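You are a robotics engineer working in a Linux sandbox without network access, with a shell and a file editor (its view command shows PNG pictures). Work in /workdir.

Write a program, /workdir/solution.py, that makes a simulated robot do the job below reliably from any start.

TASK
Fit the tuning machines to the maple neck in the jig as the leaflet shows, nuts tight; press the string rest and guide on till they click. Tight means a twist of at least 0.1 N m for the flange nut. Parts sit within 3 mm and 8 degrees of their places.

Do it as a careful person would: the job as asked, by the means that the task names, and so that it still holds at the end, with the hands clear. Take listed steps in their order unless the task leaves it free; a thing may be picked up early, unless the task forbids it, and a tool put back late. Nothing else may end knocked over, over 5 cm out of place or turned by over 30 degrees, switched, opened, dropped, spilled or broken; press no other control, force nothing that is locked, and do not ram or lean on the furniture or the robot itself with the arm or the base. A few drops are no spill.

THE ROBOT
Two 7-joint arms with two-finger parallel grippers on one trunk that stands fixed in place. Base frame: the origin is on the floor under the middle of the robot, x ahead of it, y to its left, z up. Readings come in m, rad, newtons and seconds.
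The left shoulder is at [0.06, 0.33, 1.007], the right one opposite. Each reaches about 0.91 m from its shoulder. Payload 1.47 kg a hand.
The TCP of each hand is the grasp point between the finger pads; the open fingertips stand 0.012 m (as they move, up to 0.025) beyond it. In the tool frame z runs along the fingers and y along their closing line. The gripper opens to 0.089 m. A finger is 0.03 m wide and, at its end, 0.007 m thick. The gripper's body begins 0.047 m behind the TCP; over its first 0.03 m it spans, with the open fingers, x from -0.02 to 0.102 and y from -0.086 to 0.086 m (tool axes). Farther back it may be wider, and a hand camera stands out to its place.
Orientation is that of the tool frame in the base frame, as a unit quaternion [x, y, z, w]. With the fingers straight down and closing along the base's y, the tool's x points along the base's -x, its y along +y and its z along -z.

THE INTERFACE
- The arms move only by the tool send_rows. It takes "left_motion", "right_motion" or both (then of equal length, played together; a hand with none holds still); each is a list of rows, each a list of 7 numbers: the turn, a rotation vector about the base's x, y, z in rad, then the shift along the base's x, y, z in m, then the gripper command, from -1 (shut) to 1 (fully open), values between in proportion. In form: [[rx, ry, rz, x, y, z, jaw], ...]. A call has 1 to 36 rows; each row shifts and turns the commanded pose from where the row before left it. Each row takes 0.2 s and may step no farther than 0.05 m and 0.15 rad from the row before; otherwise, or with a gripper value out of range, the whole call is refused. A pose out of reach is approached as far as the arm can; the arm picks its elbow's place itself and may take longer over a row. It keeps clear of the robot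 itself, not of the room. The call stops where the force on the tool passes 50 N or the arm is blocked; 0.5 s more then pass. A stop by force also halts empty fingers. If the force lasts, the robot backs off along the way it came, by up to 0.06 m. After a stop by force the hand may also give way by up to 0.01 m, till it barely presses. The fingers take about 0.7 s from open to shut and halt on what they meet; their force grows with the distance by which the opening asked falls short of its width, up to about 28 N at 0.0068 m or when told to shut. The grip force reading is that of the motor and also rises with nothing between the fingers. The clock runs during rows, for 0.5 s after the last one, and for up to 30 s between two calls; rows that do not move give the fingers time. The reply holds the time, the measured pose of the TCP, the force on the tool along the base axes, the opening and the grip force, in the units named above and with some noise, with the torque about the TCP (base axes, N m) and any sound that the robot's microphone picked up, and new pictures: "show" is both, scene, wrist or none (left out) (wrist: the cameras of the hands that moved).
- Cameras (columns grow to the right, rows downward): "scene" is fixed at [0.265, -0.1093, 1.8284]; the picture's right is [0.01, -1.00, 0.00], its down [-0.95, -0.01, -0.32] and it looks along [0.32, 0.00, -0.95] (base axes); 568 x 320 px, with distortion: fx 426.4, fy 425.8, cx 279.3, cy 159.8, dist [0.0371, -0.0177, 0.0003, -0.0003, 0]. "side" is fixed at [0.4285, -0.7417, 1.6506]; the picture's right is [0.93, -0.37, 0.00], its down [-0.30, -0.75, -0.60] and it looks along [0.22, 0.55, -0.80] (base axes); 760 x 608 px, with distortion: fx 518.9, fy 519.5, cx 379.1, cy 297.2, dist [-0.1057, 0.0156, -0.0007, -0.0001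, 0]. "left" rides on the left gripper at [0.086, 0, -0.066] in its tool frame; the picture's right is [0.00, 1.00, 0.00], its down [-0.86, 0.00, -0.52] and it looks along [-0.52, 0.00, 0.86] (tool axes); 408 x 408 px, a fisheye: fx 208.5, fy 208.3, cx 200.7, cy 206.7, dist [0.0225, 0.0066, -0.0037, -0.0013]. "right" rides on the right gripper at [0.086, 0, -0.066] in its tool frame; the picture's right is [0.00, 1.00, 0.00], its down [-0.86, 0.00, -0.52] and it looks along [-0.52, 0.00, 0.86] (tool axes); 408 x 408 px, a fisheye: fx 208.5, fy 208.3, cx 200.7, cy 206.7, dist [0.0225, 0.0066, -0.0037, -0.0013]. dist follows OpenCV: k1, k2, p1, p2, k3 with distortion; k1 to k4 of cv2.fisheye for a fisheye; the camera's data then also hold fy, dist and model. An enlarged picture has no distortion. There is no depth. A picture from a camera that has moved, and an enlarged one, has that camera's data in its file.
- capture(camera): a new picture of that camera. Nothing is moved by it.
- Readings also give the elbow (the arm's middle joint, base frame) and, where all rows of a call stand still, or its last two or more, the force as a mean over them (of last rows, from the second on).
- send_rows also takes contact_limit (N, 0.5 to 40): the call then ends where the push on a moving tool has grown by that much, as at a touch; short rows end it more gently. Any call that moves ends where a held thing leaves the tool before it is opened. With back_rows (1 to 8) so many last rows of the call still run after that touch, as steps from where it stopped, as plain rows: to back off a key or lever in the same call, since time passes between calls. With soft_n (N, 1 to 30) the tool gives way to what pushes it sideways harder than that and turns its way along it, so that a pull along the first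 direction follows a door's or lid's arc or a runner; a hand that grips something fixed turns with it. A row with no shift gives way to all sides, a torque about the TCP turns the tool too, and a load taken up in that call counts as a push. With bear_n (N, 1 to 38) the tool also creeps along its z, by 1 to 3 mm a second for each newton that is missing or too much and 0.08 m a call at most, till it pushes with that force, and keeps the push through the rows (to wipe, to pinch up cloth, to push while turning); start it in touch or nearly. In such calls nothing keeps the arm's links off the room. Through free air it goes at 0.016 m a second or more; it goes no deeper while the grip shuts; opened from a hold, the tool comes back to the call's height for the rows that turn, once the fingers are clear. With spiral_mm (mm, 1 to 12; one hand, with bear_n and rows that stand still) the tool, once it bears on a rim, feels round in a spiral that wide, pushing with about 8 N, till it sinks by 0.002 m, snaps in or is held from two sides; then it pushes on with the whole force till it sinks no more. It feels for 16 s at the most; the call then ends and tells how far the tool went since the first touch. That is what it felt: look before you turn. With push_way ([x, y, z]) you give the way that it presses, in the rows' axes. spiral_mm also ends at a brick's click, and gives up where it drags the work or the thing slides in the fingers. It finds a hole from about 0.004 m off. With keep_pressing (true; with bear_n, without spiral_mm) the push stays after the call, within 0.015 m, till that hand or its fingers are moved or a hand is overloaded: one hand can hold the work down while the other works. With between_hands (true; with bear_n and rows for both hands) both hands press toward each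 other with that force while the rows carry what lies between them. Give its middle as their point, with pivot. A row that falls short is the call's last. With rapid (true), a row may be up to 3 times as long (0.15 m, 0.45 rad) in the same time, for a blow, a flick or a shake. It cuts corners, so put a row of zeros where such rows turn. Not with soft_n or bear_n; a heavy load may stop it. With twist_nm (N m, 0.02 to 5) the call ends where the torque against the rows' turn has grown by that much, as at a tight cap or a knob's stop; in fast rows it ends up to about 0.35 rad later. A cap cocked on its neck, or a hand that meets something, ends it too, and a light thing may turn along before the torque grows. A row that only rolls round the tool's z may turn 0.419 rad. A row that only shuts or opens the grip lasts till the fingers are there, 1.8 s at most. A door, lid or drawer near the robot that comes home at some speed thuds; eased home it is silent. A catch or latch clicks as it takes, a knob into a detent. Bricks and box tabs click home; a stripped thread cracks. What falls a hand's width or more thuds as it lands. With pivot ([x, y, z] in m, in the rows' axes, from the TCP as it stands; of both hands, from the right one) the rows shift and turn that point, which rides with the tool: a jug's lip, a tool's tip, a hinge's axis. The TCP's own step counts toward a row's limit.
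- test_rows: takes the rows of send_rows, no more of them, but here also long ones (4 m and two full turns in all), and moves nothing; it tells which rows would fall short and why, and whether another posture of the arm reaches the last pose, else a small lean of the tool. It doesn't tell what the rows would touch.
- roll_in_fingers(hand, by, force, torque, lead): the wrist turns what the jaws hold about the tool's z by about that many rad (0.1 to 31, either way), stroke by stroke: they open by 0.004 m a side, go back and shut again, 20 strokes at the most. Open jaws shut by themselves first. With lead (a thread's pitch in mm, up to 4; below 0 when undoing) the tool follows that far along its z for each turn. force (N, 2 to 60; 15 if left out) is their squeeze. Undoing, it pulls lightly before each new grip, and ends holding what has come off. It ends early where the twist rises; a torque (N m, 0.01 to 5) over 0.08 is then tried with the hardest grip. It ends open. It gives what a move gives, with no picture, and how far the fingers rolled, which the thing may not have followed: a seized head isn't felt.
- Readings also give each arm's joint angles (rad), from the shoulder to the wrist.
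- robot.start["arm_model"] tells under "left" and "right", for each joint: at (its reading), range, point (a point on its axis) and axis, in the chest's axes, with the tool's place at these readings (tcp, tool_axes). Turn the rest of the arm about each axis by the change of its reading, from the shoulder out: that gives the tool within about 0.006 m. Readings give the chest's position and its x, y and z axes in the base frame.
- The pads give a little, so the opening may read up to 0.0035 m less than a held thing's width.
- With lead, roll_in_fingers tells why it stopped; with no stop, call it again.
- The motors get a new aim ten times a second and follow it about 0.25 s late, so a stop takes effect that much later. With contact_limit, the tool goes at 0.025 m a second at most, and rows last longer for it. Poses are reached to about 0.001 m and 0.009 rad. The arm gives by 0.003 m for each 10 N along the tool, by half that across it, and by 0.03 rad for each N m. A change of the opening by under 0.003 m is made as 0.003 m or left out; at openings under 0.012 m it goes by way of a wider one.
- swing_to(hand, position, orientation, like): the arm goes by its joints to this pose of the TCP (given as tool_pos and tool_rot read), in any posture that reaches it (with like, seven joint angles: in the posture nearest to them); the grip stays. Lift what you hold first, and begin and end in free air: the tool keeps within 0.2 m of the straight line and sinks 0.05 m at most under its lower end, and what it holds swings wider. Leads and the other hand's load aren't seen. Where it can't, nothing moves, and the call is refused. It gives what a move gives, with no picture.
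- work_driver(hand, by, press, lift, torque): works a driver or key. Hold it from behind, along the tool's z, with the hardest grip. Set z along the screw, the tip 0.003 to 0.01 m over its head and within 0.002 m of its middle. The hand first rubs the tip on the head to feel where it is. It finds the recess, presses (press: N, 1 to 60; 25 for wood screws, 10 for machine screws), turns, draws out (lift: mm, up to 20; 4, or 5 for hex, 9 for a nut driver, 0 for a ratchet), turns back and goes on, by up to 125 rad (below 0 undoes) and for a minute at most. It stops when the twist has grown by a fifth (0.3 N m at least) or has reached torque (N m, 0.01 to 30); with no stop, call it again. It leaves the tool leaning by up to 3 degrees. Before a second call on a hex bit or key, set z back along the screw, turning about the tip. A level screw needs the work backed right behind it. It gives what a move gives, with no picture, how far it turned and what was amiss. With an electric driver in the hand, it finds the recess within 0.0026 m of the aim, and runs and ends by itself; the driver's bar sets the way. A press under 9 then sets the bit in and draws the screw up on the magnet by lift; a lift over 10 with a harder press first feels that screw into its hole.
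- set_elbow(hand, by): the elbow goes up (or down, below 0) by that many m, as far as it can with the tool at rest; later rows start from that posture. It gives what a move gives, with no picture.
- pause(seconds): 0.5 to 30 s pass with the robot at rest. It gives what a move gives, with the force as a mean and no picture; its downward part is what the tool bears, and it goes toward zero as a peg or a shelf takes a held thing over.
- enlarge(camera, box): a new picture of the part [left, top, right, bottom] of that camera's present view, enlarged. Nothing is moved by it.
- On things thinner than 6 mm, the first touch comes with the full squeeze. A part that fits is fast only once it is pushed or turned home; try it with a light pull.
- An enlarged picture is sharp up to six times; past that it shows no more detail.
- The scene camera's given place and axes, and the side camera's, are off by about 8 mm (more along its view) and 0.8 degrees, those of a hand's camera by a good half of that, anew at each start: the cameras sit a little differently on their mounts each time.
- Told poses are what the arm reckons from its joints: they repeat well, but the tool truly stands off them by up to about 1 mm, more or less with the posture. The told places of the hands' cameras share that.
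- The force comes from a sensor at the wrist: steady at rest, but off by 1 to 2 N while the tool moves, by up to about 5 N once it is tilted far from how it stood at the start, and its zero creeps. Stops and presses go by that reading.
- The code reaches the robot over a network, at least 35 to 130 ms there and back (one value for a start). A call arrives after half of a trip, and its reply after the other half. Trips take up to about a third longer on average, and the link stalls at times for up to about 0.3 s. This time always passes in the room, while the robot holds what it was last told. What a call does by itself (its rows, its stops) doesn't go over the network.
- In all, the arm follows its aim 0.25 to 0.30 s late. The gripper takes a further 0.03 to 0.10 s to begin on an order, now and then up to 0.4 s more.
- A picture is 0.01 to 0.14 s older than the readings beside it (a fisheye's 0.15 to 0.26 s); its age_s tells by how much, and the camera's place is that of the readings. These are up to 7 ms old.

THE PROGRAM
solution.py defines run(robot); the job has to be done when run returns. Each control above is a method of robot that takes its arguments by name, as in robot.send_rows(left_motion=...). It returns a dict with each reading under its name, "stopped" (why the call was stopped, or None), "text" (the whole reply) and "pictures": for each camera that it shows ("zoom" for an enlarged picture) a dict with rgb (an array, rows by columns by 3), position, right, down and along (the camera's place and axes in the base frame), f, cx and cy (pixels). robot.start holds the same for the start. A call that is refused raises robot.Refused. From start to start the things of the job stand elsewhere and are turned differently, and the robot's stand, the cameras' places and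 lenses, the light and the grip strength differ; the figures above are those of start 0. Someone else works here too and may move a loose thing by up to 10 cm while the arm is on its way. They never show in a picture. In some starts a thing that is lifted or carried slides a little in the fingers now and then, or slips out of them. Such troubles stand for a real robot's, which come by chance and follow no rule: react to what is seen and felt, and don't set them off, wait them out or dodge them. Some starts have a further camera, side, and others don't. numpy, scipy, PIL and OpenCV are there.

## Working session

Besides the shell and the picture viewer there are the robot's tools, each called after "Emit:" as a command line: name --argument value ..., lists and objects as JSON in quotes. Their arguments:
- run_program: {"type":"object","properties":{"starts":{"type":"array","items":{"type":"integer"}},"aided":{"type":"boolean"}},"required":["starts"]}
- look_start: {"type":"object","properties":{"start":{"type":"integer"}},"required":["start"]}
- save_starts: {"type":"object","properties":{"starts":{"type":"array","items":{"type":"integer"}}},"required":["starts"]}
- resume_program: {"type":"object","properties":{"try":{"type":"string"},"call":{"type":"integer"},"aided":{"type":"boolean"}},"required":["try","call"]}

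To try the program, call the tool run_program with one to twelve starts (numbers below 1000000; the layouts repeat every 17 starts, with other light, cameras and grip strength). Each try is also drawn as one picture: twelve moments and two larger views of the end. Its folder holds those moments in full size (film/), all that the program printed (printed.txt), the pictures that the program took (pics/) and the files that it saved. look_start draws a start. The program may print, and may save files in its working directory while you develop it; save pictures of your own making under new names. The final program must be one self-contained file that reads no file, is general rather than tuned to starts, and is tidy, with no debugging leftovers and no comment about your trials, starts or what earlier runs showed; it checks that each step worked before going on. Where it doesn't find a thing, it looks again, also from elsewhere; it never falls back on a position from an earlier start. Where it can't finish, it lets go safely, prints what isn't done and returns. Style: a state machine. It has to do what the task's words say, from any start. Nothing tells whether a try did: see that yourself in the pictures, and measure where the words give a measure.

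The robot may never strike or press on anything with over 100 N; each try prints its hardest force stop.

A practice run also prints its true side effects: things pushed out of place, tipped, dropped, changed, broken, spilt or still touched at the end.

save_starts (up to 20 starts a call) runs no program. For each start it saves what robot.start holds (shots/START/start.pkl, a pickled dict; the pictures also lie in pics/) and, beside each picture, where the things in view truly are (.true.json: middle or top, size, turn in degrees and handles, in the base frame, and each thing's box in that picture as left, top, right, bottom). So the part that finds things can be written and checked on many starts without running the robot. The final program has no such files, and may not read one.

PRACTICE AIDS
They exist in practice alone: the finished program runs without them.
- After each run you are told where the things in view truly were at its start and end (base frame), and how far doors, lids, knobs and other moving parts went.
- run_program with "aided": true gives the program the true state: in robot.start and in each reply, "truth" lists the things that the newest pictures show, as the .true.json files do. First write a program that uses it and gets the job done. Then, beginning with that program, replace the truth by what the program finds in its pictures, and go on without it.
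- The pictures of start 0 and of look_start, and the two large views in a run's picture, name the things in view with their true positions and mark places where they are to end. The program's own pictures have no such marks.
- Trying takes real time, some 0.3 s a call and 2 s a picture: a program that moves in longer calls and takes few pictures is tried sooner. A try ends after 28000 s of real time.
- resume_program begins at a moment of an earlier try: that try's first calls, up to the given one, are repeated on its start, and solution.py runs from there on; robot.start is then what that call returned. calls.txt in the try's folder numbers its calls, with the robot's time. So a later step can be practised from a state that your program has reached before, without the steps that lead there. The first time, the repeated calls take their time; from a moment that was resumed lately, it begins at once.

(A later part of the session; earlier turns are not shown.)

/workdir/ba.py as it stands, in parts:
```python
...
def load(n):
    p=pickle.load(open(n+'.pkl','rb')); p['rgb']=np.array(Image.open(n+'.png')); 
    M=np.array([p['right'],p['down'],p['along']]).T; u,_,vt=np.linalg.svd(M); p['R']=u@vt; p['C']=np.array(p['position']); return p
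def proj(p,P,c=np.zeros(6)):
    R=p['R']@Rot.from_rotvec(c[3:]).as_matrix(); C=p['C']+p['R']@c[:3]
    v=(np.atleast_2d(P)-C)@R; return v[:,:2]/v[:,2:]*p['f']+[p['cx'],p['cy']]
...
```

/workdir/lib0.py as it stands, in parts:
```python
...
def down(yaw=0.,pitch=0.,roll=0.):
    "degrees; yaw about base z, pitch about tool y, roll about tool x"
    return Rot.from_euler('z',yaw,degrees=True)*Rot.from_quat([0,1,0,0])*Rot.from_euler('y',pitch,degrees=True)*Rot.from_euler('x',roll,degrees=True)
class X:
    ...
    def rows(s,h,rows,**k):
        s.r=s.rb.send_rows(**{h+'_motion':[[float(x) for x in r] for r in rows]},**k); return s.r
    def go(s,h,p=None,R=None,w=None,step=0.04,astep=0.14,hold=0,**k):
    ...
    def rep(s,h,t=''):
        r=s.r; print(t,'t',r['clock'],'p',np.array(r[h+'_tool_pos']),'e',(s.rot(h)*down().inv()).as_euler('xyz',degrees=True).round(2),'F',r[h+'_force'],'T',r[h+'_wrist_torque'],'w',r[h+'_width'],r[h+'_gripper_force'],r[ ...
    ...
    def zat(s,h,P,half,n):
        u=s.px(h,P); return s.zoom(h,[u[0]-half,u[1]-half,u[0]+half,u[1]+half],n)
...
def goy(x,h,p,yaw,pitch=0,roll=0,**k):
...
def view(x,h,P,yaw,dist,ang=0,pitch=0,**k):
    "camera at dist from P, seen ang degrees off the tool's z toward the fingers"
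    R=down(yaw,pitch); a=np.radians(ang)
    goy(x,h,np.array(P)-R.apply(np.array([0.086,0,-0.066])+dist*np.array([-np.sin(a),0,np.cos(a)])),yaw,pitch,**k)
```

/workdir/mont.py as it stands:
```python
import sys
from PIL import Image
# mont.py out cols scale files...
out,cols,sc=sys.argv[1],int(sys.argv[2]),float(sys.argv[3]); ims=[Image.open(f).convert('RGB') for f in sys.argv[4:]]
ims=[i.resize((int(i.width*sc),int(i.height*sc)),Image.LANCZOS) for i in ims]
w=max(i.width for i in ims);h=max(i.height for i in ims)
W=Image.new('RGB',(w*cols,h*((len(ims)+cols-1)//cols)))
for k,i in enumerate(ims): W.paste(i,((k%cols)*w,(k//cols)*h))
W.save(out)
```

```bash
cd /workdir; cat > e2.py <<'E'
import json,time
def run(robot):
    x=X(robot); h='left'
    x.go('right',[0.40,-0.40,1.05])
    H=np.array([0.436,0.008,0.786]); k=0
    for yaw,dist,ang,pitch,side in [(0,0.14,0,0,0),(0,0.14,0,0,0.07),(0,0.14,0,0,-0.07),(0,0.16,35,0,0),(0,0.14,-15,0,0),(0,0.26,15,0,0),(90,0.14,0,0,0),(90,0.16,35,0,0),(180,0.14,0,0,0),(180,0.14,0,0,0.07),(180,0.14,0,0,-0.07),(180,0.16,35,0,0),(180,0.16,31,25,0),(270,0.14,0,0,0),(270,0.16,35,0,0)]:
        view(x,h,H+down(yaw).apply([0,side,0]),yaw,dist,ang,pitch); x.rep(h)
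        x.zat(h,H,208*0.06/dist,f'b{k}')
        x.r=robot.pause(seconds=1.0); x.rep(h)
        x.zat(h,H,208*0.06/dist,f'c{k}'); k+=1
E
cat lib0.py e2.py > solution.py
```

```text
(no output)
```

Emit:
run_program --starts '[5]'

```text
start 5: the program crashed; ended at 19 s after 19 calls; force stops 0; side effects: none; picture: runs/006_start5/film.png
truly, at the start (base frame, m): tuning machine middle [0.602, 0.326, 0.781], turned -84.0 degrees; tuning machine middle [0.605, 0.273, 0.781], turned 175.0 degrees; tuning machine middle [0.602, 0.19, 0.781], turned -87.0 degrees; tuning machine middle [0.532, 0.304, 0.781], turned -94.0 degrees; tuning machine middle [0.528, 0.235, 0.781], turned 35.0 degrees; tuning machine middle [0.513, 0.142, 0.781], turned 45.0 degrees; maple neck middle [0.437, -0.223, 0.784], turned -90.0 degrees; flange nut middle [0.463, 0.34, 0.763], turned -90.0 degrees; flange nut middle [0.463, 0.294, 0.763], turned -73.0 degrees; flange nut middle [0.468, 0.215, 0.763], turned -177.0 degrees; flange nut middle [0.417, 0.32, 0.763], turned -39.0 degrees; flange nut middle [0.417, 0.274, 0.763], turned -22.0 degrees; flange nut middle [0.417, 0.228, 0.763], turned -5.0 degrees; bone string rest middle [0.396, 0.128, 0.762], turned -174.0 degrees; string guide middle [0.437, 0.182, 0.765], turned -90.0 degrees; neck kit board middle [0.515, -0.09, 0.76], turned -90.0 degrees
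truly, at the end (base frame, m): tuning machine middle [0.602, 0.326, 0.781], turned -84.0 degrees; tuning machine middle [0.605, 0.273, 0.781], turned 175.0 degrees; tuning machine middle [0.602, 0.19, 0.781], turned -87.0 degrees; tuning machine middle [0.532, 0.304, 0.781], turned -94.0 degrees; tuning machine middle [0.528, 0.235, 0.781], turned 35.0 degrees; tuning machine middle [0.513, 0.142, 0.781], turned 45.0 degrees; maple neck middle [0.437, -0.223, 0.784], turned -90.0 degrees; flange nut middle [0.463, 0.34, 0.763], turned -90.0 degrees; flange nut middle [0.463, 0.294, 0.763], turned -73.0 degrees; flange nut middle [0.468, 0.215, 0.763], turned -177.0 degrees; flange nut middle [0.417, 0.32, 0.763], turned -39.0 degrees; flange nut middle [0.417, 0.274, 0.763], turned -22.0 degrees; flange nut middle [0.417, 0.228, 0.763], turned -5.0 degrees; bone string rest middle [0.396, 0.128, 0.762], turned -174.0 degrees; string guide middle [0.437, 0.182, 0.765], turned -90.0 degrees; neck kit board middle [0.515, -0.09, 0.76], turned -90.0 degrees
 t 4.9 p [0.5222 0.0078 0.8599] e [0.23 0.11 0.  ] F [0.0, 0.1, 0.2] T [-0.02, 0.0, -0.01] w 0.0887 0.1  
 t 6.7 p [0.5216 0.0078 0.86  ] e [ 0.11  0.11 -0.11] F [-0.2, 0.1, -0.1] T [-0.01, -0.02, 0.0] w 0.0887 0.0  
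 t 8.2 p [0.5217 0.0787 0.8597] e [-0.11  0.    0.  ] F [-0.2, 0.0, -0.1] T [0.0, -0.03, 0.0] w 0.0887 0.0  
 t 10.0 p [0.5219 0.0783 0.8597] e [-0.11  0.    0.  ] F [0.0, 0.0, -0.1] T [0.01, -0.01, 0.0] w 0.0887 0.0  
 t 11.7 p [ 0.5226 -0.0615  0.8599] e [ 0.11 -0.    0.11] F [0.1, 0.0, -0.2] T [0.01, -0.01, 0.0] w 0.0887 0.1  
 t 13.5 p [ 0.5217 -0.0625  0.8605] e [-0.11  0.    0.  ] F [-0.2, 0.0, 0.2] T [0.0, -0.04, -0.01] w 0.0887 0.1  
 t 15.2 p [0.43   0.0083 0.8507] e [-0.11 -0.11  0.  ] F [0.1, 0.0, 0.0] T [0.01, 0.02, 0.01] w 0.0887 0.1  
 t 17.0 p [0.4305 0.0082 0.8508] e [-0.11  0.    0.  ] F [0.0, 0.1, -0.1] T [-0.02, 0.01, 0.01] w 0.0887 0.1  
 t 18.9 p [0.5584 0.0079 0.8551] e [0.   0.11 0.  ] F [-0.1, 0.1, -0.1] T [-0.01, -0.02, 0.0] w 0.0887 0.3  
Traceback (most recent call last):
  File "solution.py", line 69, in run
    x.zat(h,H,208*0.06/dist,f'b{k}')
    ~~~~~^^^^^^^^^^^^^^^^^^^^^^^^^^^
  File "solution.py", line 44, in zat
    u=s.px(h,P); return s.zoom(h,[u[0]-half,u[1]-half,u[0]+half,u[1]+half],n)
                        ~~~~~~^^^^^^^^^^^^^^^^^^^^^^^^^^^^^^^^^^^^^^^^^^^^^^^
  File "solution.py", line 37, in zoom
    r=s.rb.enlarge(camera=h,box=[int(b) for b in box]); p=r['pictures']['zoom']; s.sv(p,n,h if h in('left','right') else None); s.last=r; return p
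Refused: -53 is not a number from 0 to 408
```

```bash
cd /workdir; cat > ba2.py <<'E'
from ba import *
d='runs/006_start5'
H=np.array([[0.436+a*0.024,0.008+b*0.040,0.786] for a in(-1,1) for b in(-1,0,1)])
from scipy.ndimage import map_coordinates
def holes(p):
    g=cv2.GaussianBlur(p['rgb'][...,0].astype(np.float32),(0,0),0.7); out=[]
    for h in H:
        c=h.copy()
        for rng in(0.004,0.004,0.002,0.001):
            a=np.linspace(0,2*np.pi,48,endpoint=False); u=np.c_[np.cos(a),np.sin(a),0*a]; r=0.005+np.linspace(-rng,rng,41)
            uv=proj(p,(c+u[:,None]*r[None,:,None]).reshape(-1,3),c5).reshape(48,41,2)
            I=map_coordinates(g,[uv[...,1],uv[...,0]],order=1); G=np.gradient(I,axis=1)
            w=np.clip(G-0.5*G.max(1,keepdims=True),0,None)+1e-9; rr=(w*r).sum(1)/w.sum(1)
            s=least_squares(lambda x:(rr-x[2]-u[:,:2]@x[:2])/1e-4,[0,0,0.005],loss='cauchy').x; c[:2]+=s[:2]
        out.append(proj(p,c,c5)[0])
    p['rad']=s[2]
    return np.array(out)
c5=np.load('cal5.npy')
for pre in 'bc':
  V=[load(f'{d}/{pre}{k}') for k in range(15)]
  for p in V:
    p['uv']=holes(p); p['C0']=p['C'].copy(); p['f0']=p['f']
    Rm=np.array([[0,1,0],[-0.855,0,-0.5187],[-0.5187,0,0.855]]).T
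    p['Rt']=p['R']@Rm.T; p['C1']=p['tp']+p['Rt']@[0.0864,0,-0.0666]
  print(np.array([(p['C0']-p['C1'])*1000 for p in V]).T.round(1),np.array([p['rad'] for p in V])*1000)
  for key in('C1','C0'):
   for usef in (1,0):
    for p in V: p['C']=p[key]
    def res(x):
        for p in V: p['f']=p['f0']*(1+usef*x[6])
        return np.r_[np.concatenate([(proj(p,x[7:].reshape(6,3),x[:6])-p['uv']).ravel() for p in V]),x[6]*0.001]
    s=least_squares(res,np.r_[np.zeros(7),H.ravel()],x_scale=0.001)
    Q=s.x[7:].reshape(6,3)
    print(key,usef,s.x[:3]*1000, np.degrees(s.x[3:6]),s.x[6].round(4),'rms',np.sqrt(np.mean(s.fun**2)).round(2),Q.mean(0),((Q[2,1]-Q[0,1])/2).round(5),(Q[3,0]-Q[0,0]).round(5))
print(res(s.x)[:-1].reshape(15,12).round(1))
E
python3 ba2.py; head -12 runs/006_start5/printed.txt
```

```text
 t 4.9 p [0.5222 0.0078 0.8599] e [0.23 0.11 0.  ] F [0.0, 0.1, 0.2] T [-0.02, 0.0, -0.01] w 0.0887 0.1  
 t 6.7 p [0.5216 0.0078 0.86  ] e [ 0.11  0.11 -0.11] F [-0.2, 0.1, -0.1] T [-0.01, -0.02, 0.0] w 0.0887 0.0  
 t 8.2 p [0.5217 0.0787 0.8597] e [-0.11  0.    0.  ] F [-0.2, 0.0, -0.1] T [0.0, -0.03, 0.0] w 0.0887 0.0  
 t 10.0 p [0.5219 0.0783 0.8597] e [-0.11  0.    0.  ] F [0.0, 0.0, -0.1] T [0.01, -0.01, 0.0] w 0.0887 0.0  
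 t 11.7 p [ 0.5226 -0.0615  0.8599] e [ 0.11 -0.    0.11] F [0.1, 0.0, -0.2] T [0.01, -0.01, 0.0] w 0.0887 0.1  
 t 13.5 p [ 0.5217 -0.0625  0.8605] e [-0.11  0.    0.  ] F [-0.2, 0.0, 0.2] T [0.0, -0.04, -0.01] w 0.0887 0.1  
 t 15.2 p [0.43   0.0083 0.8507] e [-0.11 -0.11  0.  ] F [0.1, 0.0, 0.0] T [0.01, 0.02, 0.01] w 0.0887 0.1  
 t 17.0 p [0.4305 0.0082 0.8508] e [-0.11  0.    0.  ] F [0.0, 0.1, -0.1] T [-0.02, 0.01, 0.01] w 0.0887 0.1  
 t 18.9 p [0.5584 0.0079 0.8551] e [0.   0.11 0.  ] F [-0.1, 0.1, -0.1] T [-0.01, -0.02, 0.0] w 0.0887 0.3  
Traceback (most recent call last):
  File "/workdir/ba2.py", line 20, in <module>
    V=[load(f'{d}/{pre}{k}') for k in range(15)]
       ~~~~^^^^^^^^^^^^^^^^^
  File "/workdir/ba.py", line 8, in load
    p=pickle.load(open(n+'.pkl','rb')); p['rgb']=np.array(Image.open(n+'.png'));
                  ~~~~^^^^^^^^^^^^^^^
FileNotFoundError: [Errno 2] No such file or directory: 'runs/006_start5/b4.pkl'
```

```bash
cd /workdir; sed -i 's/u=s.px(h,P); return/u=np.clip(s.px(h,P),half+1,407-half); return/' lib0.py; cat lib0.py e2.py > solution.py; sed -i 's/006_start5/007_start5/' ba2.py
```

```text
(no output)
```

Emit:
run_program --starts '[5]'

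```text
start 5: the program ran to its end; ended at 60 s after 61 calls; force stops 0; side effects: none; picture: runs/007_start5/film.png
truly, at the start (base frame, m): tuning machine middle [0.602, 0.326, 0.781], turned -84.0 degrees; tuning machine middle [0.605, 0.273, 0.781], turned 175.0 degrees; tuning machine middle [0.602, 0.19, 0.781], turned -87.0 degrees; tuning machine middle [0.532, 0.304, 0.781], turned -94.0 degrees; tuning machine middle [0.528, 0.235, 0.781], turned 35.0 degrees; tuning machine middle [0.513, 0.142, 0.781], turned 45.0 degrees; maple neck middle [0.437, -0.223, 0.784], turned -90.0 degrees; flange nut middle [0.463, 0.34, 0.763], turned -90.0 degrees; flange nut middle [0.463, 0.294, 0.763], turned -73.0 degrees; flange nut middle [0.468, 0.215, 0.763], turned -177.0 degrees; flange nut middle [0.417, 0.32, 0.763], turned -39.0 degrees; flange nut middle [0.417, 0.274, 0.763], turned -22.0 degrees; flange nut middle [0.417, 0.228, 0.763], turned -5.0 degrees; bone string rest middle [0.396, 0.128, 0.762], turned -174.0 degrees; string guide middle [0.437, 0.182, 0.765], turned -90.0 degrees; neck kit board middle [0.515, -0.09, 0.76], turned -90.0 degrees
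truly, at the end (base frame, m): tuning machine middle [0.602, 0.326, 0.781], turned -84.0 degrees; tuning machine middle [0.605, 0.273, 0.781], turned 175.0 degrees; tuning machine middle [0.602, 0.19, 0.781], turned -87.0 degrees; tuning machine middle [0.532, 0.304, 0.781], turned -94.0 degrees; tuning machine middle [0.528, 0.235, 0.781], turned 35.0 degrees; tuning machine middle [0.513, 0.142, 0.781], turned 45.0 degrees; maple neck middle [0.437, -0.223, 0.784], turned -90.0 degrees; flange nut middle [0.463, 0.34, 0.763], turned -90.0 degrees; flange nut middle [0.463, 0.294, 0.763], turned -73.0 degrees; flange nut middle [0.468, 0.215, 0.763], turned -177.0 degrees; flange nut middle [0.417, 0.32, 0.763], turned -39.0 degrees; flange nut middle [0.417, 0.274, 0.763], turned -22.0 degrees; flange nut middle [0.417, 0.228, 0.763], turned -5.0 degrees; bone string rest middle [0.396, 0.128, 0.762], turned -174.0 degrees; string guide middle [0.437, 0.182, 0.765], turned -90.0 degrees; neck kit board middle [0.515, -0.09, 0.76], turned -90.0 degrees
1, 0.02, 0.01] w 0.0887 0.0  
 t 18.7 p [0.559  0.008  0.8557] e [-0.    0.11 -0.11] F [0.0, 0.0, 0.1] T [-0.01, 0.0, 0.0] w 0.0887 0.0  
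 t 20.6 p [0.5587 0.0083 0.8554] e [-0.11  0.    0.  ] F [0.1, 0.2, 0.2] T [-0.03, 0.02, -0.01] w 0.0887 0.1  
 t 22.4 p [0.4542 0.0081 0.9715] e [-0.11 -0.11  0.  ] F [0.1, 0.3, -0.2] T [-0.03, 0.01, 0.0] w 0.0887 0.0  
 t 24.2 p [0.4547 0.0082 0.9712] e [0. 0. 0.] F [0.0, 0.3, -0.1] T [-0.04, 0.0, 0.0] w 0.0887 0.0  
 t 27.6 p [0.4355 0.0944 0.8598] e [ 0.32 -0.16 90.16] F [-0.1, -0.1, 0.1] T [0.01, -0.02, 0.0] w 0.0887 0.2  
 t 29.4 p [0.4355 0.0942 0.8598] e [ 0.32 -0.16 89.84] F [-0.1, 0.0, 0.1] T [0.0, -0.02, 0.0] w 0.0887 0.1  
 t 30.9 p [0.4365 0.0017 0.8505] e [-0.32 -0.32 90.08] F [-0.2, -0.2, 0.1] T [0.03, -0.04, 0.0] w 0.0887 0.1  
 t 32.7 p [0.4364 0.0022 0.8503] e [-0.32 -0.16 90.  ] F [0.0, 0.0, 0.1] T [0.0, 0.01, 0.0] w 0.0887 0.0  
 t 36.0 p [0.3488 0.0078 0.8601] e [   0.11    0.23 -179.89] F [0.0, 0.1, 0.1] T [0.0, -0.01, 0.0] w 0.0887 0.0  
 t 37.9 p [0.3495 0.0082 0.8601] e [   0.11    0.23 -179.89] F [0.1, -0.1, 0.2] T [0.02, 0.01, 0.0] w 0.0887 0.1  
 t 39.1 p [ 0.35   -0.0625  0.86  ] e [  -0.34   -0.23 -179.88] F [0.5, -0.2, 0.0] T [0.02, 0.07, 0.0] w 0.0887 0.0  
 t 41.0 p [ 0.3495 -0.0624  0.86  ] e [  -0.11   -0.23 -179.89] F [0.2, 0.1, 0.1] T [-0.02, 0.03, 0.0] w 0.0887 0.0  
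 t 42.7 p [0.3501 0.0784 0.8607] e [  0.11   0.   179.89] F [0.1, 0.2, 0.2] T [-0.01, 0.01, 0.01] w 0.0887 0.2  
 t 44.5 p [0.3505 0.0779 0.8608] e [  0.    -0.11 179.89] F [0.0, -0.1, 0.2] T [0.0, 0.0, -0.01] w 0.0887 0.0  
 t 46.0 p [0.4422 0.0086 0.8509] e [  0.11   0.   179.89] F [0.3, 0.0, 0.0] T [0.01, 0.03, 0.0] w 0.0887 0.0  
 t 47.9 p [0.4417 0.0081 0.8507] e [  0.23   0.11 179.89] F [0.1, 0.0, 0.1] T [0.01, 0.02, 0.0] w 0.0887 0.1  
 t 49.6 p [0.4025 0.0083 0.8489] e [   0.21   25.07 -179.6 ] F [0.5, -0.3, 0.4] T [0.06, 0.1, 0.05] w 0.0887 0.0  
 t 51.4 p [0.4028 0.0085 0.8489] e [  -0.04   25.07 -179.66] F [0.3, -0.3, 0.2] T [0.05, 0.04, 0.05] w 0.0887 0.2  
 t 54.7 p [ 0.4362 -0.0784  0.8593] e [ -0.24   0.08 -90.16] F [-0.1, 0.0, 0.2] T [-0.01, -0.01, 0.01] w 0.0887 0.0  
 t 56.5 p [ 0.4362 -0.0783  0.8596] e [ -0.16  -0.   -90.16] F [0.0, 0.0, 0.1] T [0.0, -0.01, 0.0] w 0.0887 0.2  
 t 58.2 p [0.4357 0.0142 0.8517] e [  0.32   0.16 -90.08] F [0.0, -0.1, 0.0] T [0.02, -0.01, 0.0] w 0.0887 0.1  
 t 60.0 p [0.4358 0.0138 0.8517] e [  0.32   0.16 -90.08] F [-0.1, -0.2, 0.1] T [0.03, -0.02, 0.01] w 0.0887 0.1
```

```bash
cd /workdir; python3 ba2.py
```

```text
[[-0.4 -0.6 -1.  -0.5 -1.  -0.9 -0.6 -0.8 -0.3 -0.7 -0.1 -0.3 -0.5 -0.3 -0.6]
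 [-0.9 -1.1 -1.3 -1.2 -0.9 -0.9 -1.1 -1.3 -0.9 -1.1 -0.8 -1.1 -0.8 -0.6 -1.1]
 [ 0.1  0.  -0.5 -0.5 -0.3 -0.7 -0.1 -0.2 -0.2  0.1 -0.3 -0.3  0.1 -0.1  0.1]] [5.2004 5.0526 5.1642 5.2504 5.2362 5.2149 5.2204 5.2545 5.2607 5.2293 5.1994 5.263  5.2733 5.2729 5.2797]
C1 1 [-1.1533  0.7902 -2.8013] [0.0378 0.1448 0.3302] 0.0024 rms 1.01 [0.4365 0.0094 0.7852] 0.03995 0.04805
C1 0 [-1.153   0.7455 -2.5607] [0.0209 0.1447 0.3305] -0.0 rms 1.01 [0.4365 0.0094 0.7852] 0.03998 0.04806
C0 1 [-1.1085  0.4178 -2.4304] [-0.0784  0.1223  0.3518] 0.0029 rms 1.0 [0.4359 0.0084 0.7846] 0.0399 0.04802
C0 0 [-1.1085  0.3647 -2.1405] [-0.0987  0.1222  0.3523] -0.0 rms 1.01 [0.4359 0.0084 0.7846] 0.03993 0.04803
[[-0.8 -0.6 -0.6 -0.6 -0.7 -1.  -0.6 -0.6 -0.7 -0.2 -0.1 -0.2 -0.4 -0.6 -0.6]
 [-1.1 -1.2 -1.1 -1.1 -1.3 -1.1 -1.2 -1.4 -0.9 -1.  -0.8 -0.8 -1.  -0.7 -0.9]
 [-0.1 -0.  -0.2 -0.5  0.1 -0.2  0.   0.1 -0.2 -0.  -0.3 -0.1  0.1 -0.3  0.1]] [5.2386 5.1272 5.1984 5.2511 5.2709 5.2162 5.2191 5.2658 5.2655 5.2335 5.2063 5.2726 5.2742 5.286  5.2764]
C1 1 [-1.4946  0.7265 -3.6202] [-0.1162  0.2444  0.3644] 0.0013 rms 0.27 [0.4364 0.0095 0.7865] 0.03996 0.04796
C1 0 [-1.4934  0.7015 -3.4863] [-0.1257  0.2441  0.3645] -0.0 rms 0.28 [0.4364 0.0095 0.7865] 0.03997 0.04797
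C0 1 [-1.4581  0.6282 -3.7207] [-0.194   0.2562  0.3941] 0.0032 rms 0.28 [0.4359 0.0084 0.7862] 0.03996 0.04799
C0 0 [-1.4556  0.5679 -3.3935] [-0.2171  0.2556  0.3945] 0.0 rms 0.3 [0.4359 0.0084 0.7862] 0.03999 0.048
[[ 0.1  0.5 -0.   0.5 -0.1  0.5  0.2  0.3  0.   0.3 -0.   0.4]
 [ 0.4  0.2  0.4  0.2  0.4  0.2  0.5  0.1  0.4  0.2  0.4  0.2]
 [ 0.3 -0.2  0.4 -0.1  0.7 -0.2  0.2 -0.   0.4  0.   0.5  0.1]
 [-0.2 -0.1 -0.2 -0.  -0.   0.  -0.1 -0.2 -0.   0.1  0.1  0.3]
 [ 0.1 -0.4  0.1 -0.5  0.3 -0.5  0.2 -0.1  0.1 -0.   0.2 -0.1]
 [-0.5  0.2 -0.5  0.3 -0.4  0.4 -0.5  0.2 -0.4  0.4 -0.3  0.5]
 [-0.4 -0.2 -0.4 -0.  -0.3 -0.1 -0.5 -0.2 -0.3 -0.1 -0.3 -0.1]
 [-0.   0.2  0.   0.  -0.1 -0.1  0.2  0.1  0.2 -0.1  0.2 -0.1]
 [-0.1 -0.1 -0.2 -0.2 -0.2 -0.2 -0.1 -0.5 -0.4 -0.4 -0.4 -0.4]
 [-0.   0.2  0.2  0.2  0.4  0.2 -0.1  0.5  0.1  0.5  0.4  0.5]
 [ 0.5  0.4  0.4  0.4  0.3  0.4  0.6  0.3  0.4  0.4  0.2  0.4]
 [ 0.1  0.1  0.2  0.   0.4 -0.1 -0.   0.2  0.1  0.2  0.3  0.1]
 [ 0.   0.2  0.1 -0.1  0.3 -0.3  0.2  0.3  0.2 -0.   0.5 -0.1]
 [ 0.   0.  -0.   0.1 -0.1  0.1 -0.1  0.  -0.1  0.1 -0.1 -0.1]
 [-0.2 -0.8 -0.3 -0.7 -0.3 -0.6 -0.3 -0.7 -0.3 -0.6 -0.4 -0.5]]
```

```bash
cd /workdir; cat > e3.py <<'E'
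def run(robot):
    x=X(robot); h='left'
    x.go('right',[0.40,-0.40,1.05])
    def shot(P,n,yaw,dist,ang,r,pitch=0):
        view(x,h,P,yaw,dist,ang,pitch,hold=5); x.zat(h,P,max(34,208*r/dist),n)
    J=[0.57,0.009,0.772]
    for k,(yaw,dist,ang) in enumerate([(0,0.14,35),(90,0.14,35),(180,0.14,20),(270,0.14,35)]): shot(J,f'j{k}',yaw,dist,ang,0.062)
    shot([0.594,0.009,0.772],'j4',180,0.12,45,0.02)
    T=[0.532,0.298,0.778]
    for k,(yaw,dist,ang) in enumerate([(270,0.13,45),(180,0.13,20),(90,0.13,45),(20,0.13,30)]): shot(T,f't{k}',yaw,dist,ang,0.035)
    N=[0.417,0.274,0.763]
    for k,(yaw,dist,ang) in enumerate([(20,0.13,10),(110,0.14,40),(200,0.14,40)]): shot(N,f'n{k}',yaw,dist,ang,0.02)
    G=[0.437,0.182,0.765]
    for k,(yaw,dist,ang) in enumerate([(200,0.14,40),(90,0.14,40)]): shot(G,f'g{k}',yaw,dist,ang,0.02)
    G=[0.396,0.128,0.762]
    for k,(yaw,dist,ang) in enumerate([(90,0.14,30),(180,0.14,40)]): shot(G,f'r{k}',yaw,dist,ang,0.03)
    G=[0.437,-0.07,0.79]
    for k,(yaw,dist,ang) in enumerate([(180,0.12,40),(90,0.12,30),(0,0.12,40),(0,0.12,0)]): shot(G,f's{k}',yaw,dist,ang,0.035)
    goy(x,h,[0.4,0.35,1.0],90)
    h='right'
    H=[0.436,0.008,0.786]
    for k,(yaw,dist,ang) in enumerate([(0,0.14,0),(0,0.16,35),(-90,0.14,0),(-90,0.2,35),(-180,0.14,0),(-180,0.16,35),(-270,0.14,10)]): shot(H,f'c{k}',yaw,dist,ang,0.06)
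    for k,(yaw,dist,ang) in enumerate([(-270,0.14,45),(-180,0.14,20),(-90,0.14,45)]): shot([0.57,-0.49,0.785],f'k{k}',yaw,dist,ang,0.055)
    for k,(yaw,dist,ang) in enumerate([(-90,0.14,35),(-180,0.14,40),(-270,0.14,45)]): shot([0.437,-0.52,0.785],f'e{k}',yaw,dist,ang,0.05)
    shot([0.437,-0.25,0.785],'m0',-180,0.3,15,0.2)
E
cat lib0.py e3.py > solution.py
```

```text
(no output)
```

Emit:
run_program --starts '[5]'

```text
start 5: the program ran to its end; ended at 136 s after 70 calls; force stops 0; side effects: none; picture: runs/008_start5/film.png
truly, at the start (base frame, m): tuning machine middle [0.602, 0.326, 0.781], turned -84.0 degrees; tuning machine middle [0.605, 0.273, 0.781], turned 175.0 degrees; tuning machine middle [0.602, 0.19, 0.781], turned -87.0 degrees; tuning machine middle [0.532, 0.304, 0.781], turned -94.0 degrees; tuning machine middle [0.528, 0.235, 0.781], turned 35.0 degrees; tuning machine middle [0.513, 0.142, 0.781], turned 45.0 degrees; maple neck middle [0.437, -0.223, 0.784], turned -90.0 degrees; flange nut middle [0.463, 0.34, 0.763], turned -90.0 degrees; flange nut middle [0.463, 0.294, 0.763], turned -73.0 degrees; flange nut middle [0.468, 0.215, 0.763], turned -177.0 degrees; flange nut middle [0.417, 0.32, 0.763], turned -39.0 degrees; flange nut middle [0.417, 0.274, 0.763], turned -22.0 degrees; flange nut middle [0.417, 0.228, 0.763], turned -5.0 degrees; bone string rest middle [0.396, 0.128, 0.762], turned -174.0 degrees; string guide middle [0.437, 0.182, 0.765], turned -90.0 degrees; neck kit board middle [0.515, -0.09, 0.76], turned -90.0 degrees
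truly, at the end (base frame, m): tuning machine middle [0.602, 0.326, 0.781], turned -84.0 degrees; tuning machine middle [0.605, 0.273, 0.781], turned 175.0 degrees; tuning machine middle [0.596, 0.229, 0.77], turned 22.0 degrees; tuning machine middle [0.532, 0.304, 0.781], turned -94.0 degrees; tuning machine middle [0.528, 0.235, 0.781], turned 35.0 degrees; tuning machine middle [0.513, 0.142, 0.781], turned 45.0 degrees; maple neck middle [0.437, -0.223, 0.784], turned -90.0 degrees; flange nut middle [0.463, 0.34, 0.763], turned -90.0 degrees; flange nut middle [0.463, 0.294, 0.763], turned -73.0 degrees; flange nut middle [0.468, 0.215, 0.763], turned -177.0 degrees; flange nut middle [0.417, 0.32, 0.763], turned -39.0 degrees; flange nut middle [0.417, 0.274, 0.763], turned -22.0 degrees; flange nut middle [0.417, 0.228, 0.763], turned -5.0 degrees; bone string rest middle [0.396, 0.128, 0.762], turned -174.0 degrees; string guide middle [0.437, 0.182, 0.765], turned -90.0 degrees; neck jig middle [0.57, -0.22, 0.776], turned -90.0 degrees
```

```bash
cd /workdir; d=runs/008_start5; python3 mont.py pics/m.png 4 1 $d/j4.png $d/t[023].png $d/s?.png $d/k?.png $d/g0.png $d/e?.png $d/n1.png
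```

```text
(no output)
```

View /workdir/pics/m.png

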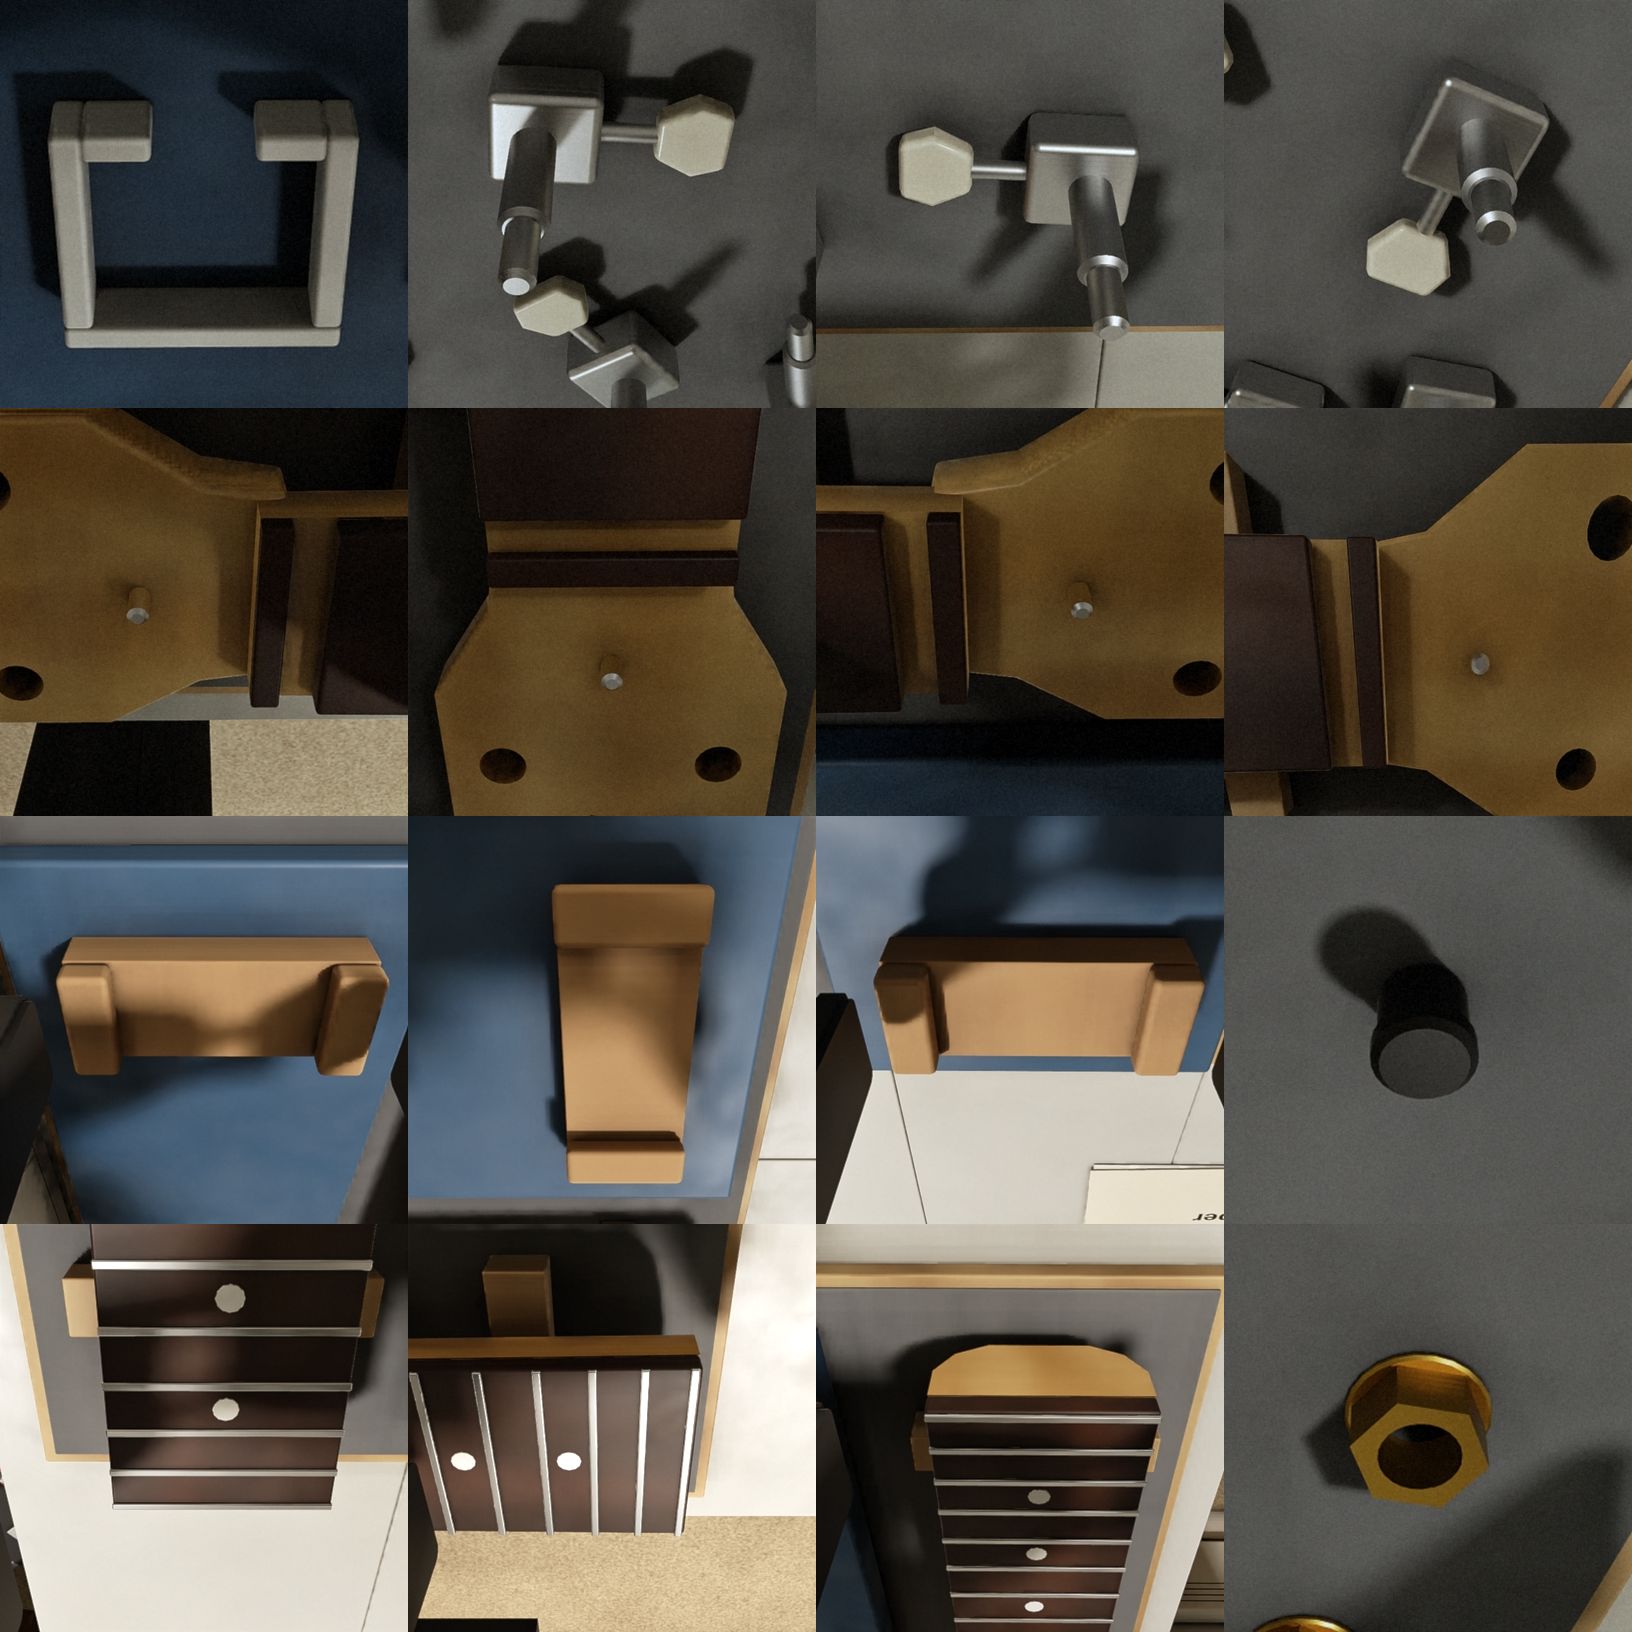

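```bash
mkdir -p /workdir/src; cd /workdir; cat > vis0.py <<'E'
import numpy as np, cv2, pickle
from PIL import Image
from scipy.spatial import ConvexHull
from scipy.spatial.transform import Rotation as Rot
from scipy.ndimage import map_coordinates
from scipy.optimize import least_squares
np.set_printoptions(precision=4,suppress=True,linewidth=170)
MM=1e-3
RM=np.array([[0,1,0],[-0.855,0,-0.5187],[-0.5187,0,0.855]]).T
RM=Rot.from_matrix(RM).as_matrix()
class View:
    def __init__(s,n,cal):
        p=pickle.load(open(n+'.pkl','rb')); s.rgb=np.array(Image.open(n+'.png')); s.p=p
        s.R0=Rot.from_matrix(np.array([p['right'],p['down'],p['along']]).T).as_matrix()
        s.Rt=s.R0@RM.T; s.tp=p['tp']; s.C0=p['tp']+s.Rt@[0.0864,0,-0.0666]; s.f=p['f']; s.c=np.array([p['cx'],p['cy']]); s.setcal(cal)
        s.L=cv2.GaussianBlur(np.sqrt(s.rgb.astype(np.float32)/255+0.01),(0,0),0.9)
    def setcal(s,c): s.R=s.R0@Rot.from_rotvec(c[3:]).as_matrix(); s.C=s.C0+s.R0@c[:3]
    def proj(s,P):
        v=(np.asarray(P)-s.C)@s.R; return v[...,:2]/v[...,2:]*s.f+s.c
    def back(s,uv,z):
        uv=np.atleast_2d(uv); r=np.c_[(uv-s.c)/s.f,np.ones(len(uv))]@s.R.T
        return s.C+r*((z-s.C[2])/r[:,2])[:,None]
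def box(x0,x1,y0,y1,z0,z1): return np.array([[x,y,z] for x in(x0,x1) for y in(y0,y1) for z in(z0,z1)],float)
def lathe(prof,n=24,ph=0,c=(0,0)):
    a=np.radians(ph)+np.arange(n)*2*np.pi/n
    return np.concatenate([np.c_[c[0]+r*np.cos(a),c[1]+r*np.sin(a),np.full(n,z)] for r,z in prof])
class Model:
    def __init__(s,solids,step=1.0):
        s.V=np.concatenate(solids)*MM; s.planes=[]; rows=[]; o=0
        for k,v in enumerate(solids):
            h=ConvexHull(v*MM); eq=h.equations; s.planes.append(np.unique(eq.round(7),axis=0))
            for f,(tri,nb) in enumerate(zip(h.simplices,h.neighbors)):
                for m in range(3):
                    g=nb[m]; d=eq[f,:3]@eq[g,:3]
                    if g<f or d>0.9999: continue
                    i,j=np.delete(tri,m); n=max(1,int(round(np.linalg.norm(v[i]-v[j])/step)))
                    for t in (np.arange(n)+.5)/n: rows.append([i+o,j+o,t,k,d<0.88,*eq[f,:3],*eq[g,:3]])
            o+=len(v)
        r=np.array(rows); s.i,s.j,s.t,s.k,s.crease,s.n1,s.n2=r[:,0].astype(int),r[:,1].astype(int),r[:,2:3],r[:,3].astype(int),r[:,4]>0,r[:,5:8],r[:,8:11]
        s.P=s.pts(s.V); T=s.V[s.j]-s.V[s.i]; s.T=T/np.linalg.norm(T,axis=1,keepdims=True)
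    def pts(s,V): return V[s.i]*(1-s.t)+V[s.j]*s.t
    def visible(s,eye,outline=False):
        d=eye-s.P; a=(d*s.n1).sum(1)>0; b=(d*s.n2).sum(1)>0
        idx=np.flatnonzero((a!=b)|(s.crease&a&b&(not outline))); P=s.P[idx]; d=d[idx]; ok=np.ones(len(idx),bool)
        for k,pl in enumerate(s.planes):
            e=P@pl[:,:3].T+pl[:,3]+(-2e-5 if outline else 2e-5); q=d@pl[:,:3].T
            with np.errstate(divide='ignore',invalid='ignore'): t=-e/q
            lo=np.where(q<0,t,-1).max(1); hi=np.where(q>0,t,1).min(1)
            ok&=~((hi>np.maximum(lo,-1 if outline else 0))&(s.k[idx]!=k))
        return idx[ok]
def match(v,P,T,reach):
    uv=v.proj(P); t=v.proj(P+T*1e-4)-uv; t/=np.linalg.norm(t,axis=1,keepdims=True)+1e-12; n=np.c_[-t[:,1],t[:,0]]
    k=np.arange(-reach-1,reach+1.01,0.5); q=(uv[:,None]+n[:,None]*k[None,:,None]).astype(np.float32)
    I=sum(cv2.remap(v.L,q[...,0]+np.float32(w)*t[:,:1].astype(np.float32),q[...,1]+np.float32(w)*t[:,1:].astype(np.float32),cv2.INTER_LINEAR,borderMode=cv2.BORDER_REPLICATE) for w in(-2,0,2))/3
    G=np.linalg.norm(I[:,2:]-I[:,:-2],axis=2); k=k[1:-1]
    peak=(G[:,1:-1]>=G[:,2:])&(G[:,1:-1]>=G[:,:-2]); S=np.where(peak,np.minimum(G[:,1:-1],0.06)*np.exp(-(k[1:-1]/reach)**2),0); b=S.argmax(1)+1; r=np.arange(len(b))
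    g0,g1,g2=G[r,b-1],G[r,b],G[r,b+1]; off=k[b]+0.25*(g0-g2)/np.minimum(g0-2*g1+g2,-1e-9)
    w=np.minimum(g1/0.04,1)**2*(S.max(1)>0)*((uv>3)&(uv<404)).all(1)
    return uv+n*np.clip(off,-reach,reach)[:,None],n,w
def draw(v,P,sc=2,col=(255,0,255)):
    im=cv2.resize((np.clip(v.rgb/255.,0,1)**0.7*255).astype(np.uint8),None,fx=sc,fy=sc,interpolation=cv2.INTER_CUBIC)
    for u in v.proj(P): cv2.circle(im,tuple(((u+.5)*sc*16-8).astype(int).tolist()),16,col,-1,cv2.LINE_AA,4)
    return im
def fitdims(views,build,par,fixed=(),reaches=(12,8,5,4,3,3),outline=False,step=1.0,out=None):
    names=[k for k in par if k not in fixed]; par=dict(par)
    def world(p,V): return Rot.from_euler('z',p['yaw'],degrees=True).apply(V)+np.array([p['x'],p['y'],p['z']])*MM
    for reach in reaches:
        m=Model(build(par),step); R=Rot.from_euler('z',par['yaw'],degrees=True); o=world(par,np.zeros(3)); M=[]
        for v in views:
            idx=m.visible(R.inv().apply(v.C-o),outline); M.append((v,idx,*match(v,world(par,m.P[idx]),R.apply(m.T[idx]),reach)))
        x0=np.array([par[k] for k in names],float)
        def res(x):
            p=dict(par,**dict(zip(names,x))); P=world(p,m.pts(np.concatenate(build(p))*MM))
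            return np.concatenate([((v.proj(P[idx])-q)*n).sum(1)*np.sqrt(w) for v,idx,q,n,w in M]+[0.3*(x-x0)])
        s=least_squares(res,x0,loss='cauchy',f_scale=reach/4,max_nfev=15); par.update(zip(names,s.x))
    print({k:round(float(x),2) for k,x in par.items()},'med',np.median(abs(s.fun)).round(2))
    if out: Image.fromarray(np.hstack([draw(v,world(par,m.P[idx]),1.25) for v,idx,*_ in M])).save(out)
    return par
CAL5=np.r_[np.array([-1.4934,0.7015,-3.4863])*MM,np.radians([-0.1257,0.2441,0.3645])]
E
cat > dims.py <<'E'
from vis0 import *
d='runs/008_start5/'
V=lambda *a:[View(d+n,CAL5) for n in a]
def nests(p):
    S=[]; i=p['i'];o=p['o'];g=p['g'];h=p['h']
    for sx in(-1,1):
        for y in(-p['py'],0,p['py']):
            for b in[box(-o,-i,-o,o,0,h),box(-i,o,i,o,0,h),box(-i,o,-o,-i,0,h),box(i,o,g,i,0,h),box(i,o,-i,-g,0,h)]: S.append((b+[p['px'],y,0])*[sx,1,1])
    return S
fitdims(V('j0','j1','j2','j3','j4'),nests,dict(x=569.4,y=9.5,z=771,yaw=0,i=11.8,o=14.8,g=5,h=5,px=24,py=40),outline=True,out='pics/d0.png',step=2)
def tuner(p):
    h=p['h']; a=p['a']
    return [box(-a,a,-p['b']+p['c'],p['b']+p['c'],0,h),lathe([(p['rb'],h),(p['rb'],p['hb']-0.8),(p['rb']-0.8,p['hb'])]),lathe([(p['rp'],p['hb']),(p['rp'],p['hp']-1),(p['rp']-1,p['hp'])]),
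      lathe([(p['rs'],p['b']),(p['rs'],p['k0'])],12)[:,[0,2,1]]+[0,0,p['zs']],
      np.array([[sx*x,y,z] for sx in(-1,1) for x,y in[(p['w0'],p['k0']),(p['w1'],p['k1']),(p['w2'],p['k2'])] for z in(p['z0'],p['z1'])])]
T=V('t0','t1','t2','t3')
for v,uv in[(T[0],[[516-408,286]]),(T[2],[[1110-816,331]])]: print(v.back(uv,0.803))
fitdims(T,tuner,dict(x=531,y=305,z=759,yaw=-94,a=11,b=11,c=0,h=12,rb=4.5,hb=33,rp=3.2,hp=44,rs=2,zs=6,k0=22,k1=31,k2=37,w0=4,w1=9,w2=5,z0=3,z1=9),fixed=('z',),out='pics/d1.png',reaches=())if 0 else None
E
python3 dims.py
```

```text
{'x': 570.26, 'y': 8.89, 'z': 775.76, 'yaw': -0.18, 'i': 11.34, 'o': 14.7, 'g': 5.06, 'h': 2.56, 'px': 24.91, 'py': 40.02} med 0.39
[[0.5172 0.3022 0.803 ]]
[[0.5169 0.3054 0.803 ]]
```

```bash
cd /workdir; python3 - <<'E'
import re
s=open('dims.py').read()
s=s.replace("dict(x=569.4,y=9.5,z=771,yaw=0,i=11.8,o=14.8,g=5,h=5,px=24,py=40),outline=True,","dict(x=569.6,y=9.0,z=771,yaw=0,i=11.6,o=14.6,g=5,h=6,px=24,py=40),reaches=(20,15,12,8,8,5,4,3,3),outline=True,")
s=s.replace("x=531,y=305","x=518,y=305").replace(",reaches=())if 0 else None",")")
open('dims.py','w').write(s)
E
python3 dims.py; python3 mont.py pics/m.png 1 0.75 pics/d0.png pics/d1.png
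```

```text
{'x': 570.51, 'y': 8.87, 'z': 775.46, 'yaw': -0.22, 'i': 11.53, 'o': 14.46, 'g': 5.11, 'h': 5.52, 'px': 24.6, 'py': 39.98} med 0.25
[[0.5172 0.3022 0.803 ]]
[[0.5169 0.3054 0.803 ]]
{'x': 517.09, 'y': 304.08, 'z': 759.0, 'yaw': -94.34, 'a': 10.52, 'b': 10.23, 'c': 1.43, 'h': 12.27, 'rb': 4.27, 'hb': 34.1, 'rp': 3.06, 'hp': 45.43, 'rs': 1.28, 'zs': 7.11, 'k0': 24.07, 'k1': 31.88, 'k2': 38.78, 'w0': 4.75, 'w1': 9.57, 'w2': 6.9, 'z0': 6.85, 'z1': 10.04} med 0.68
```

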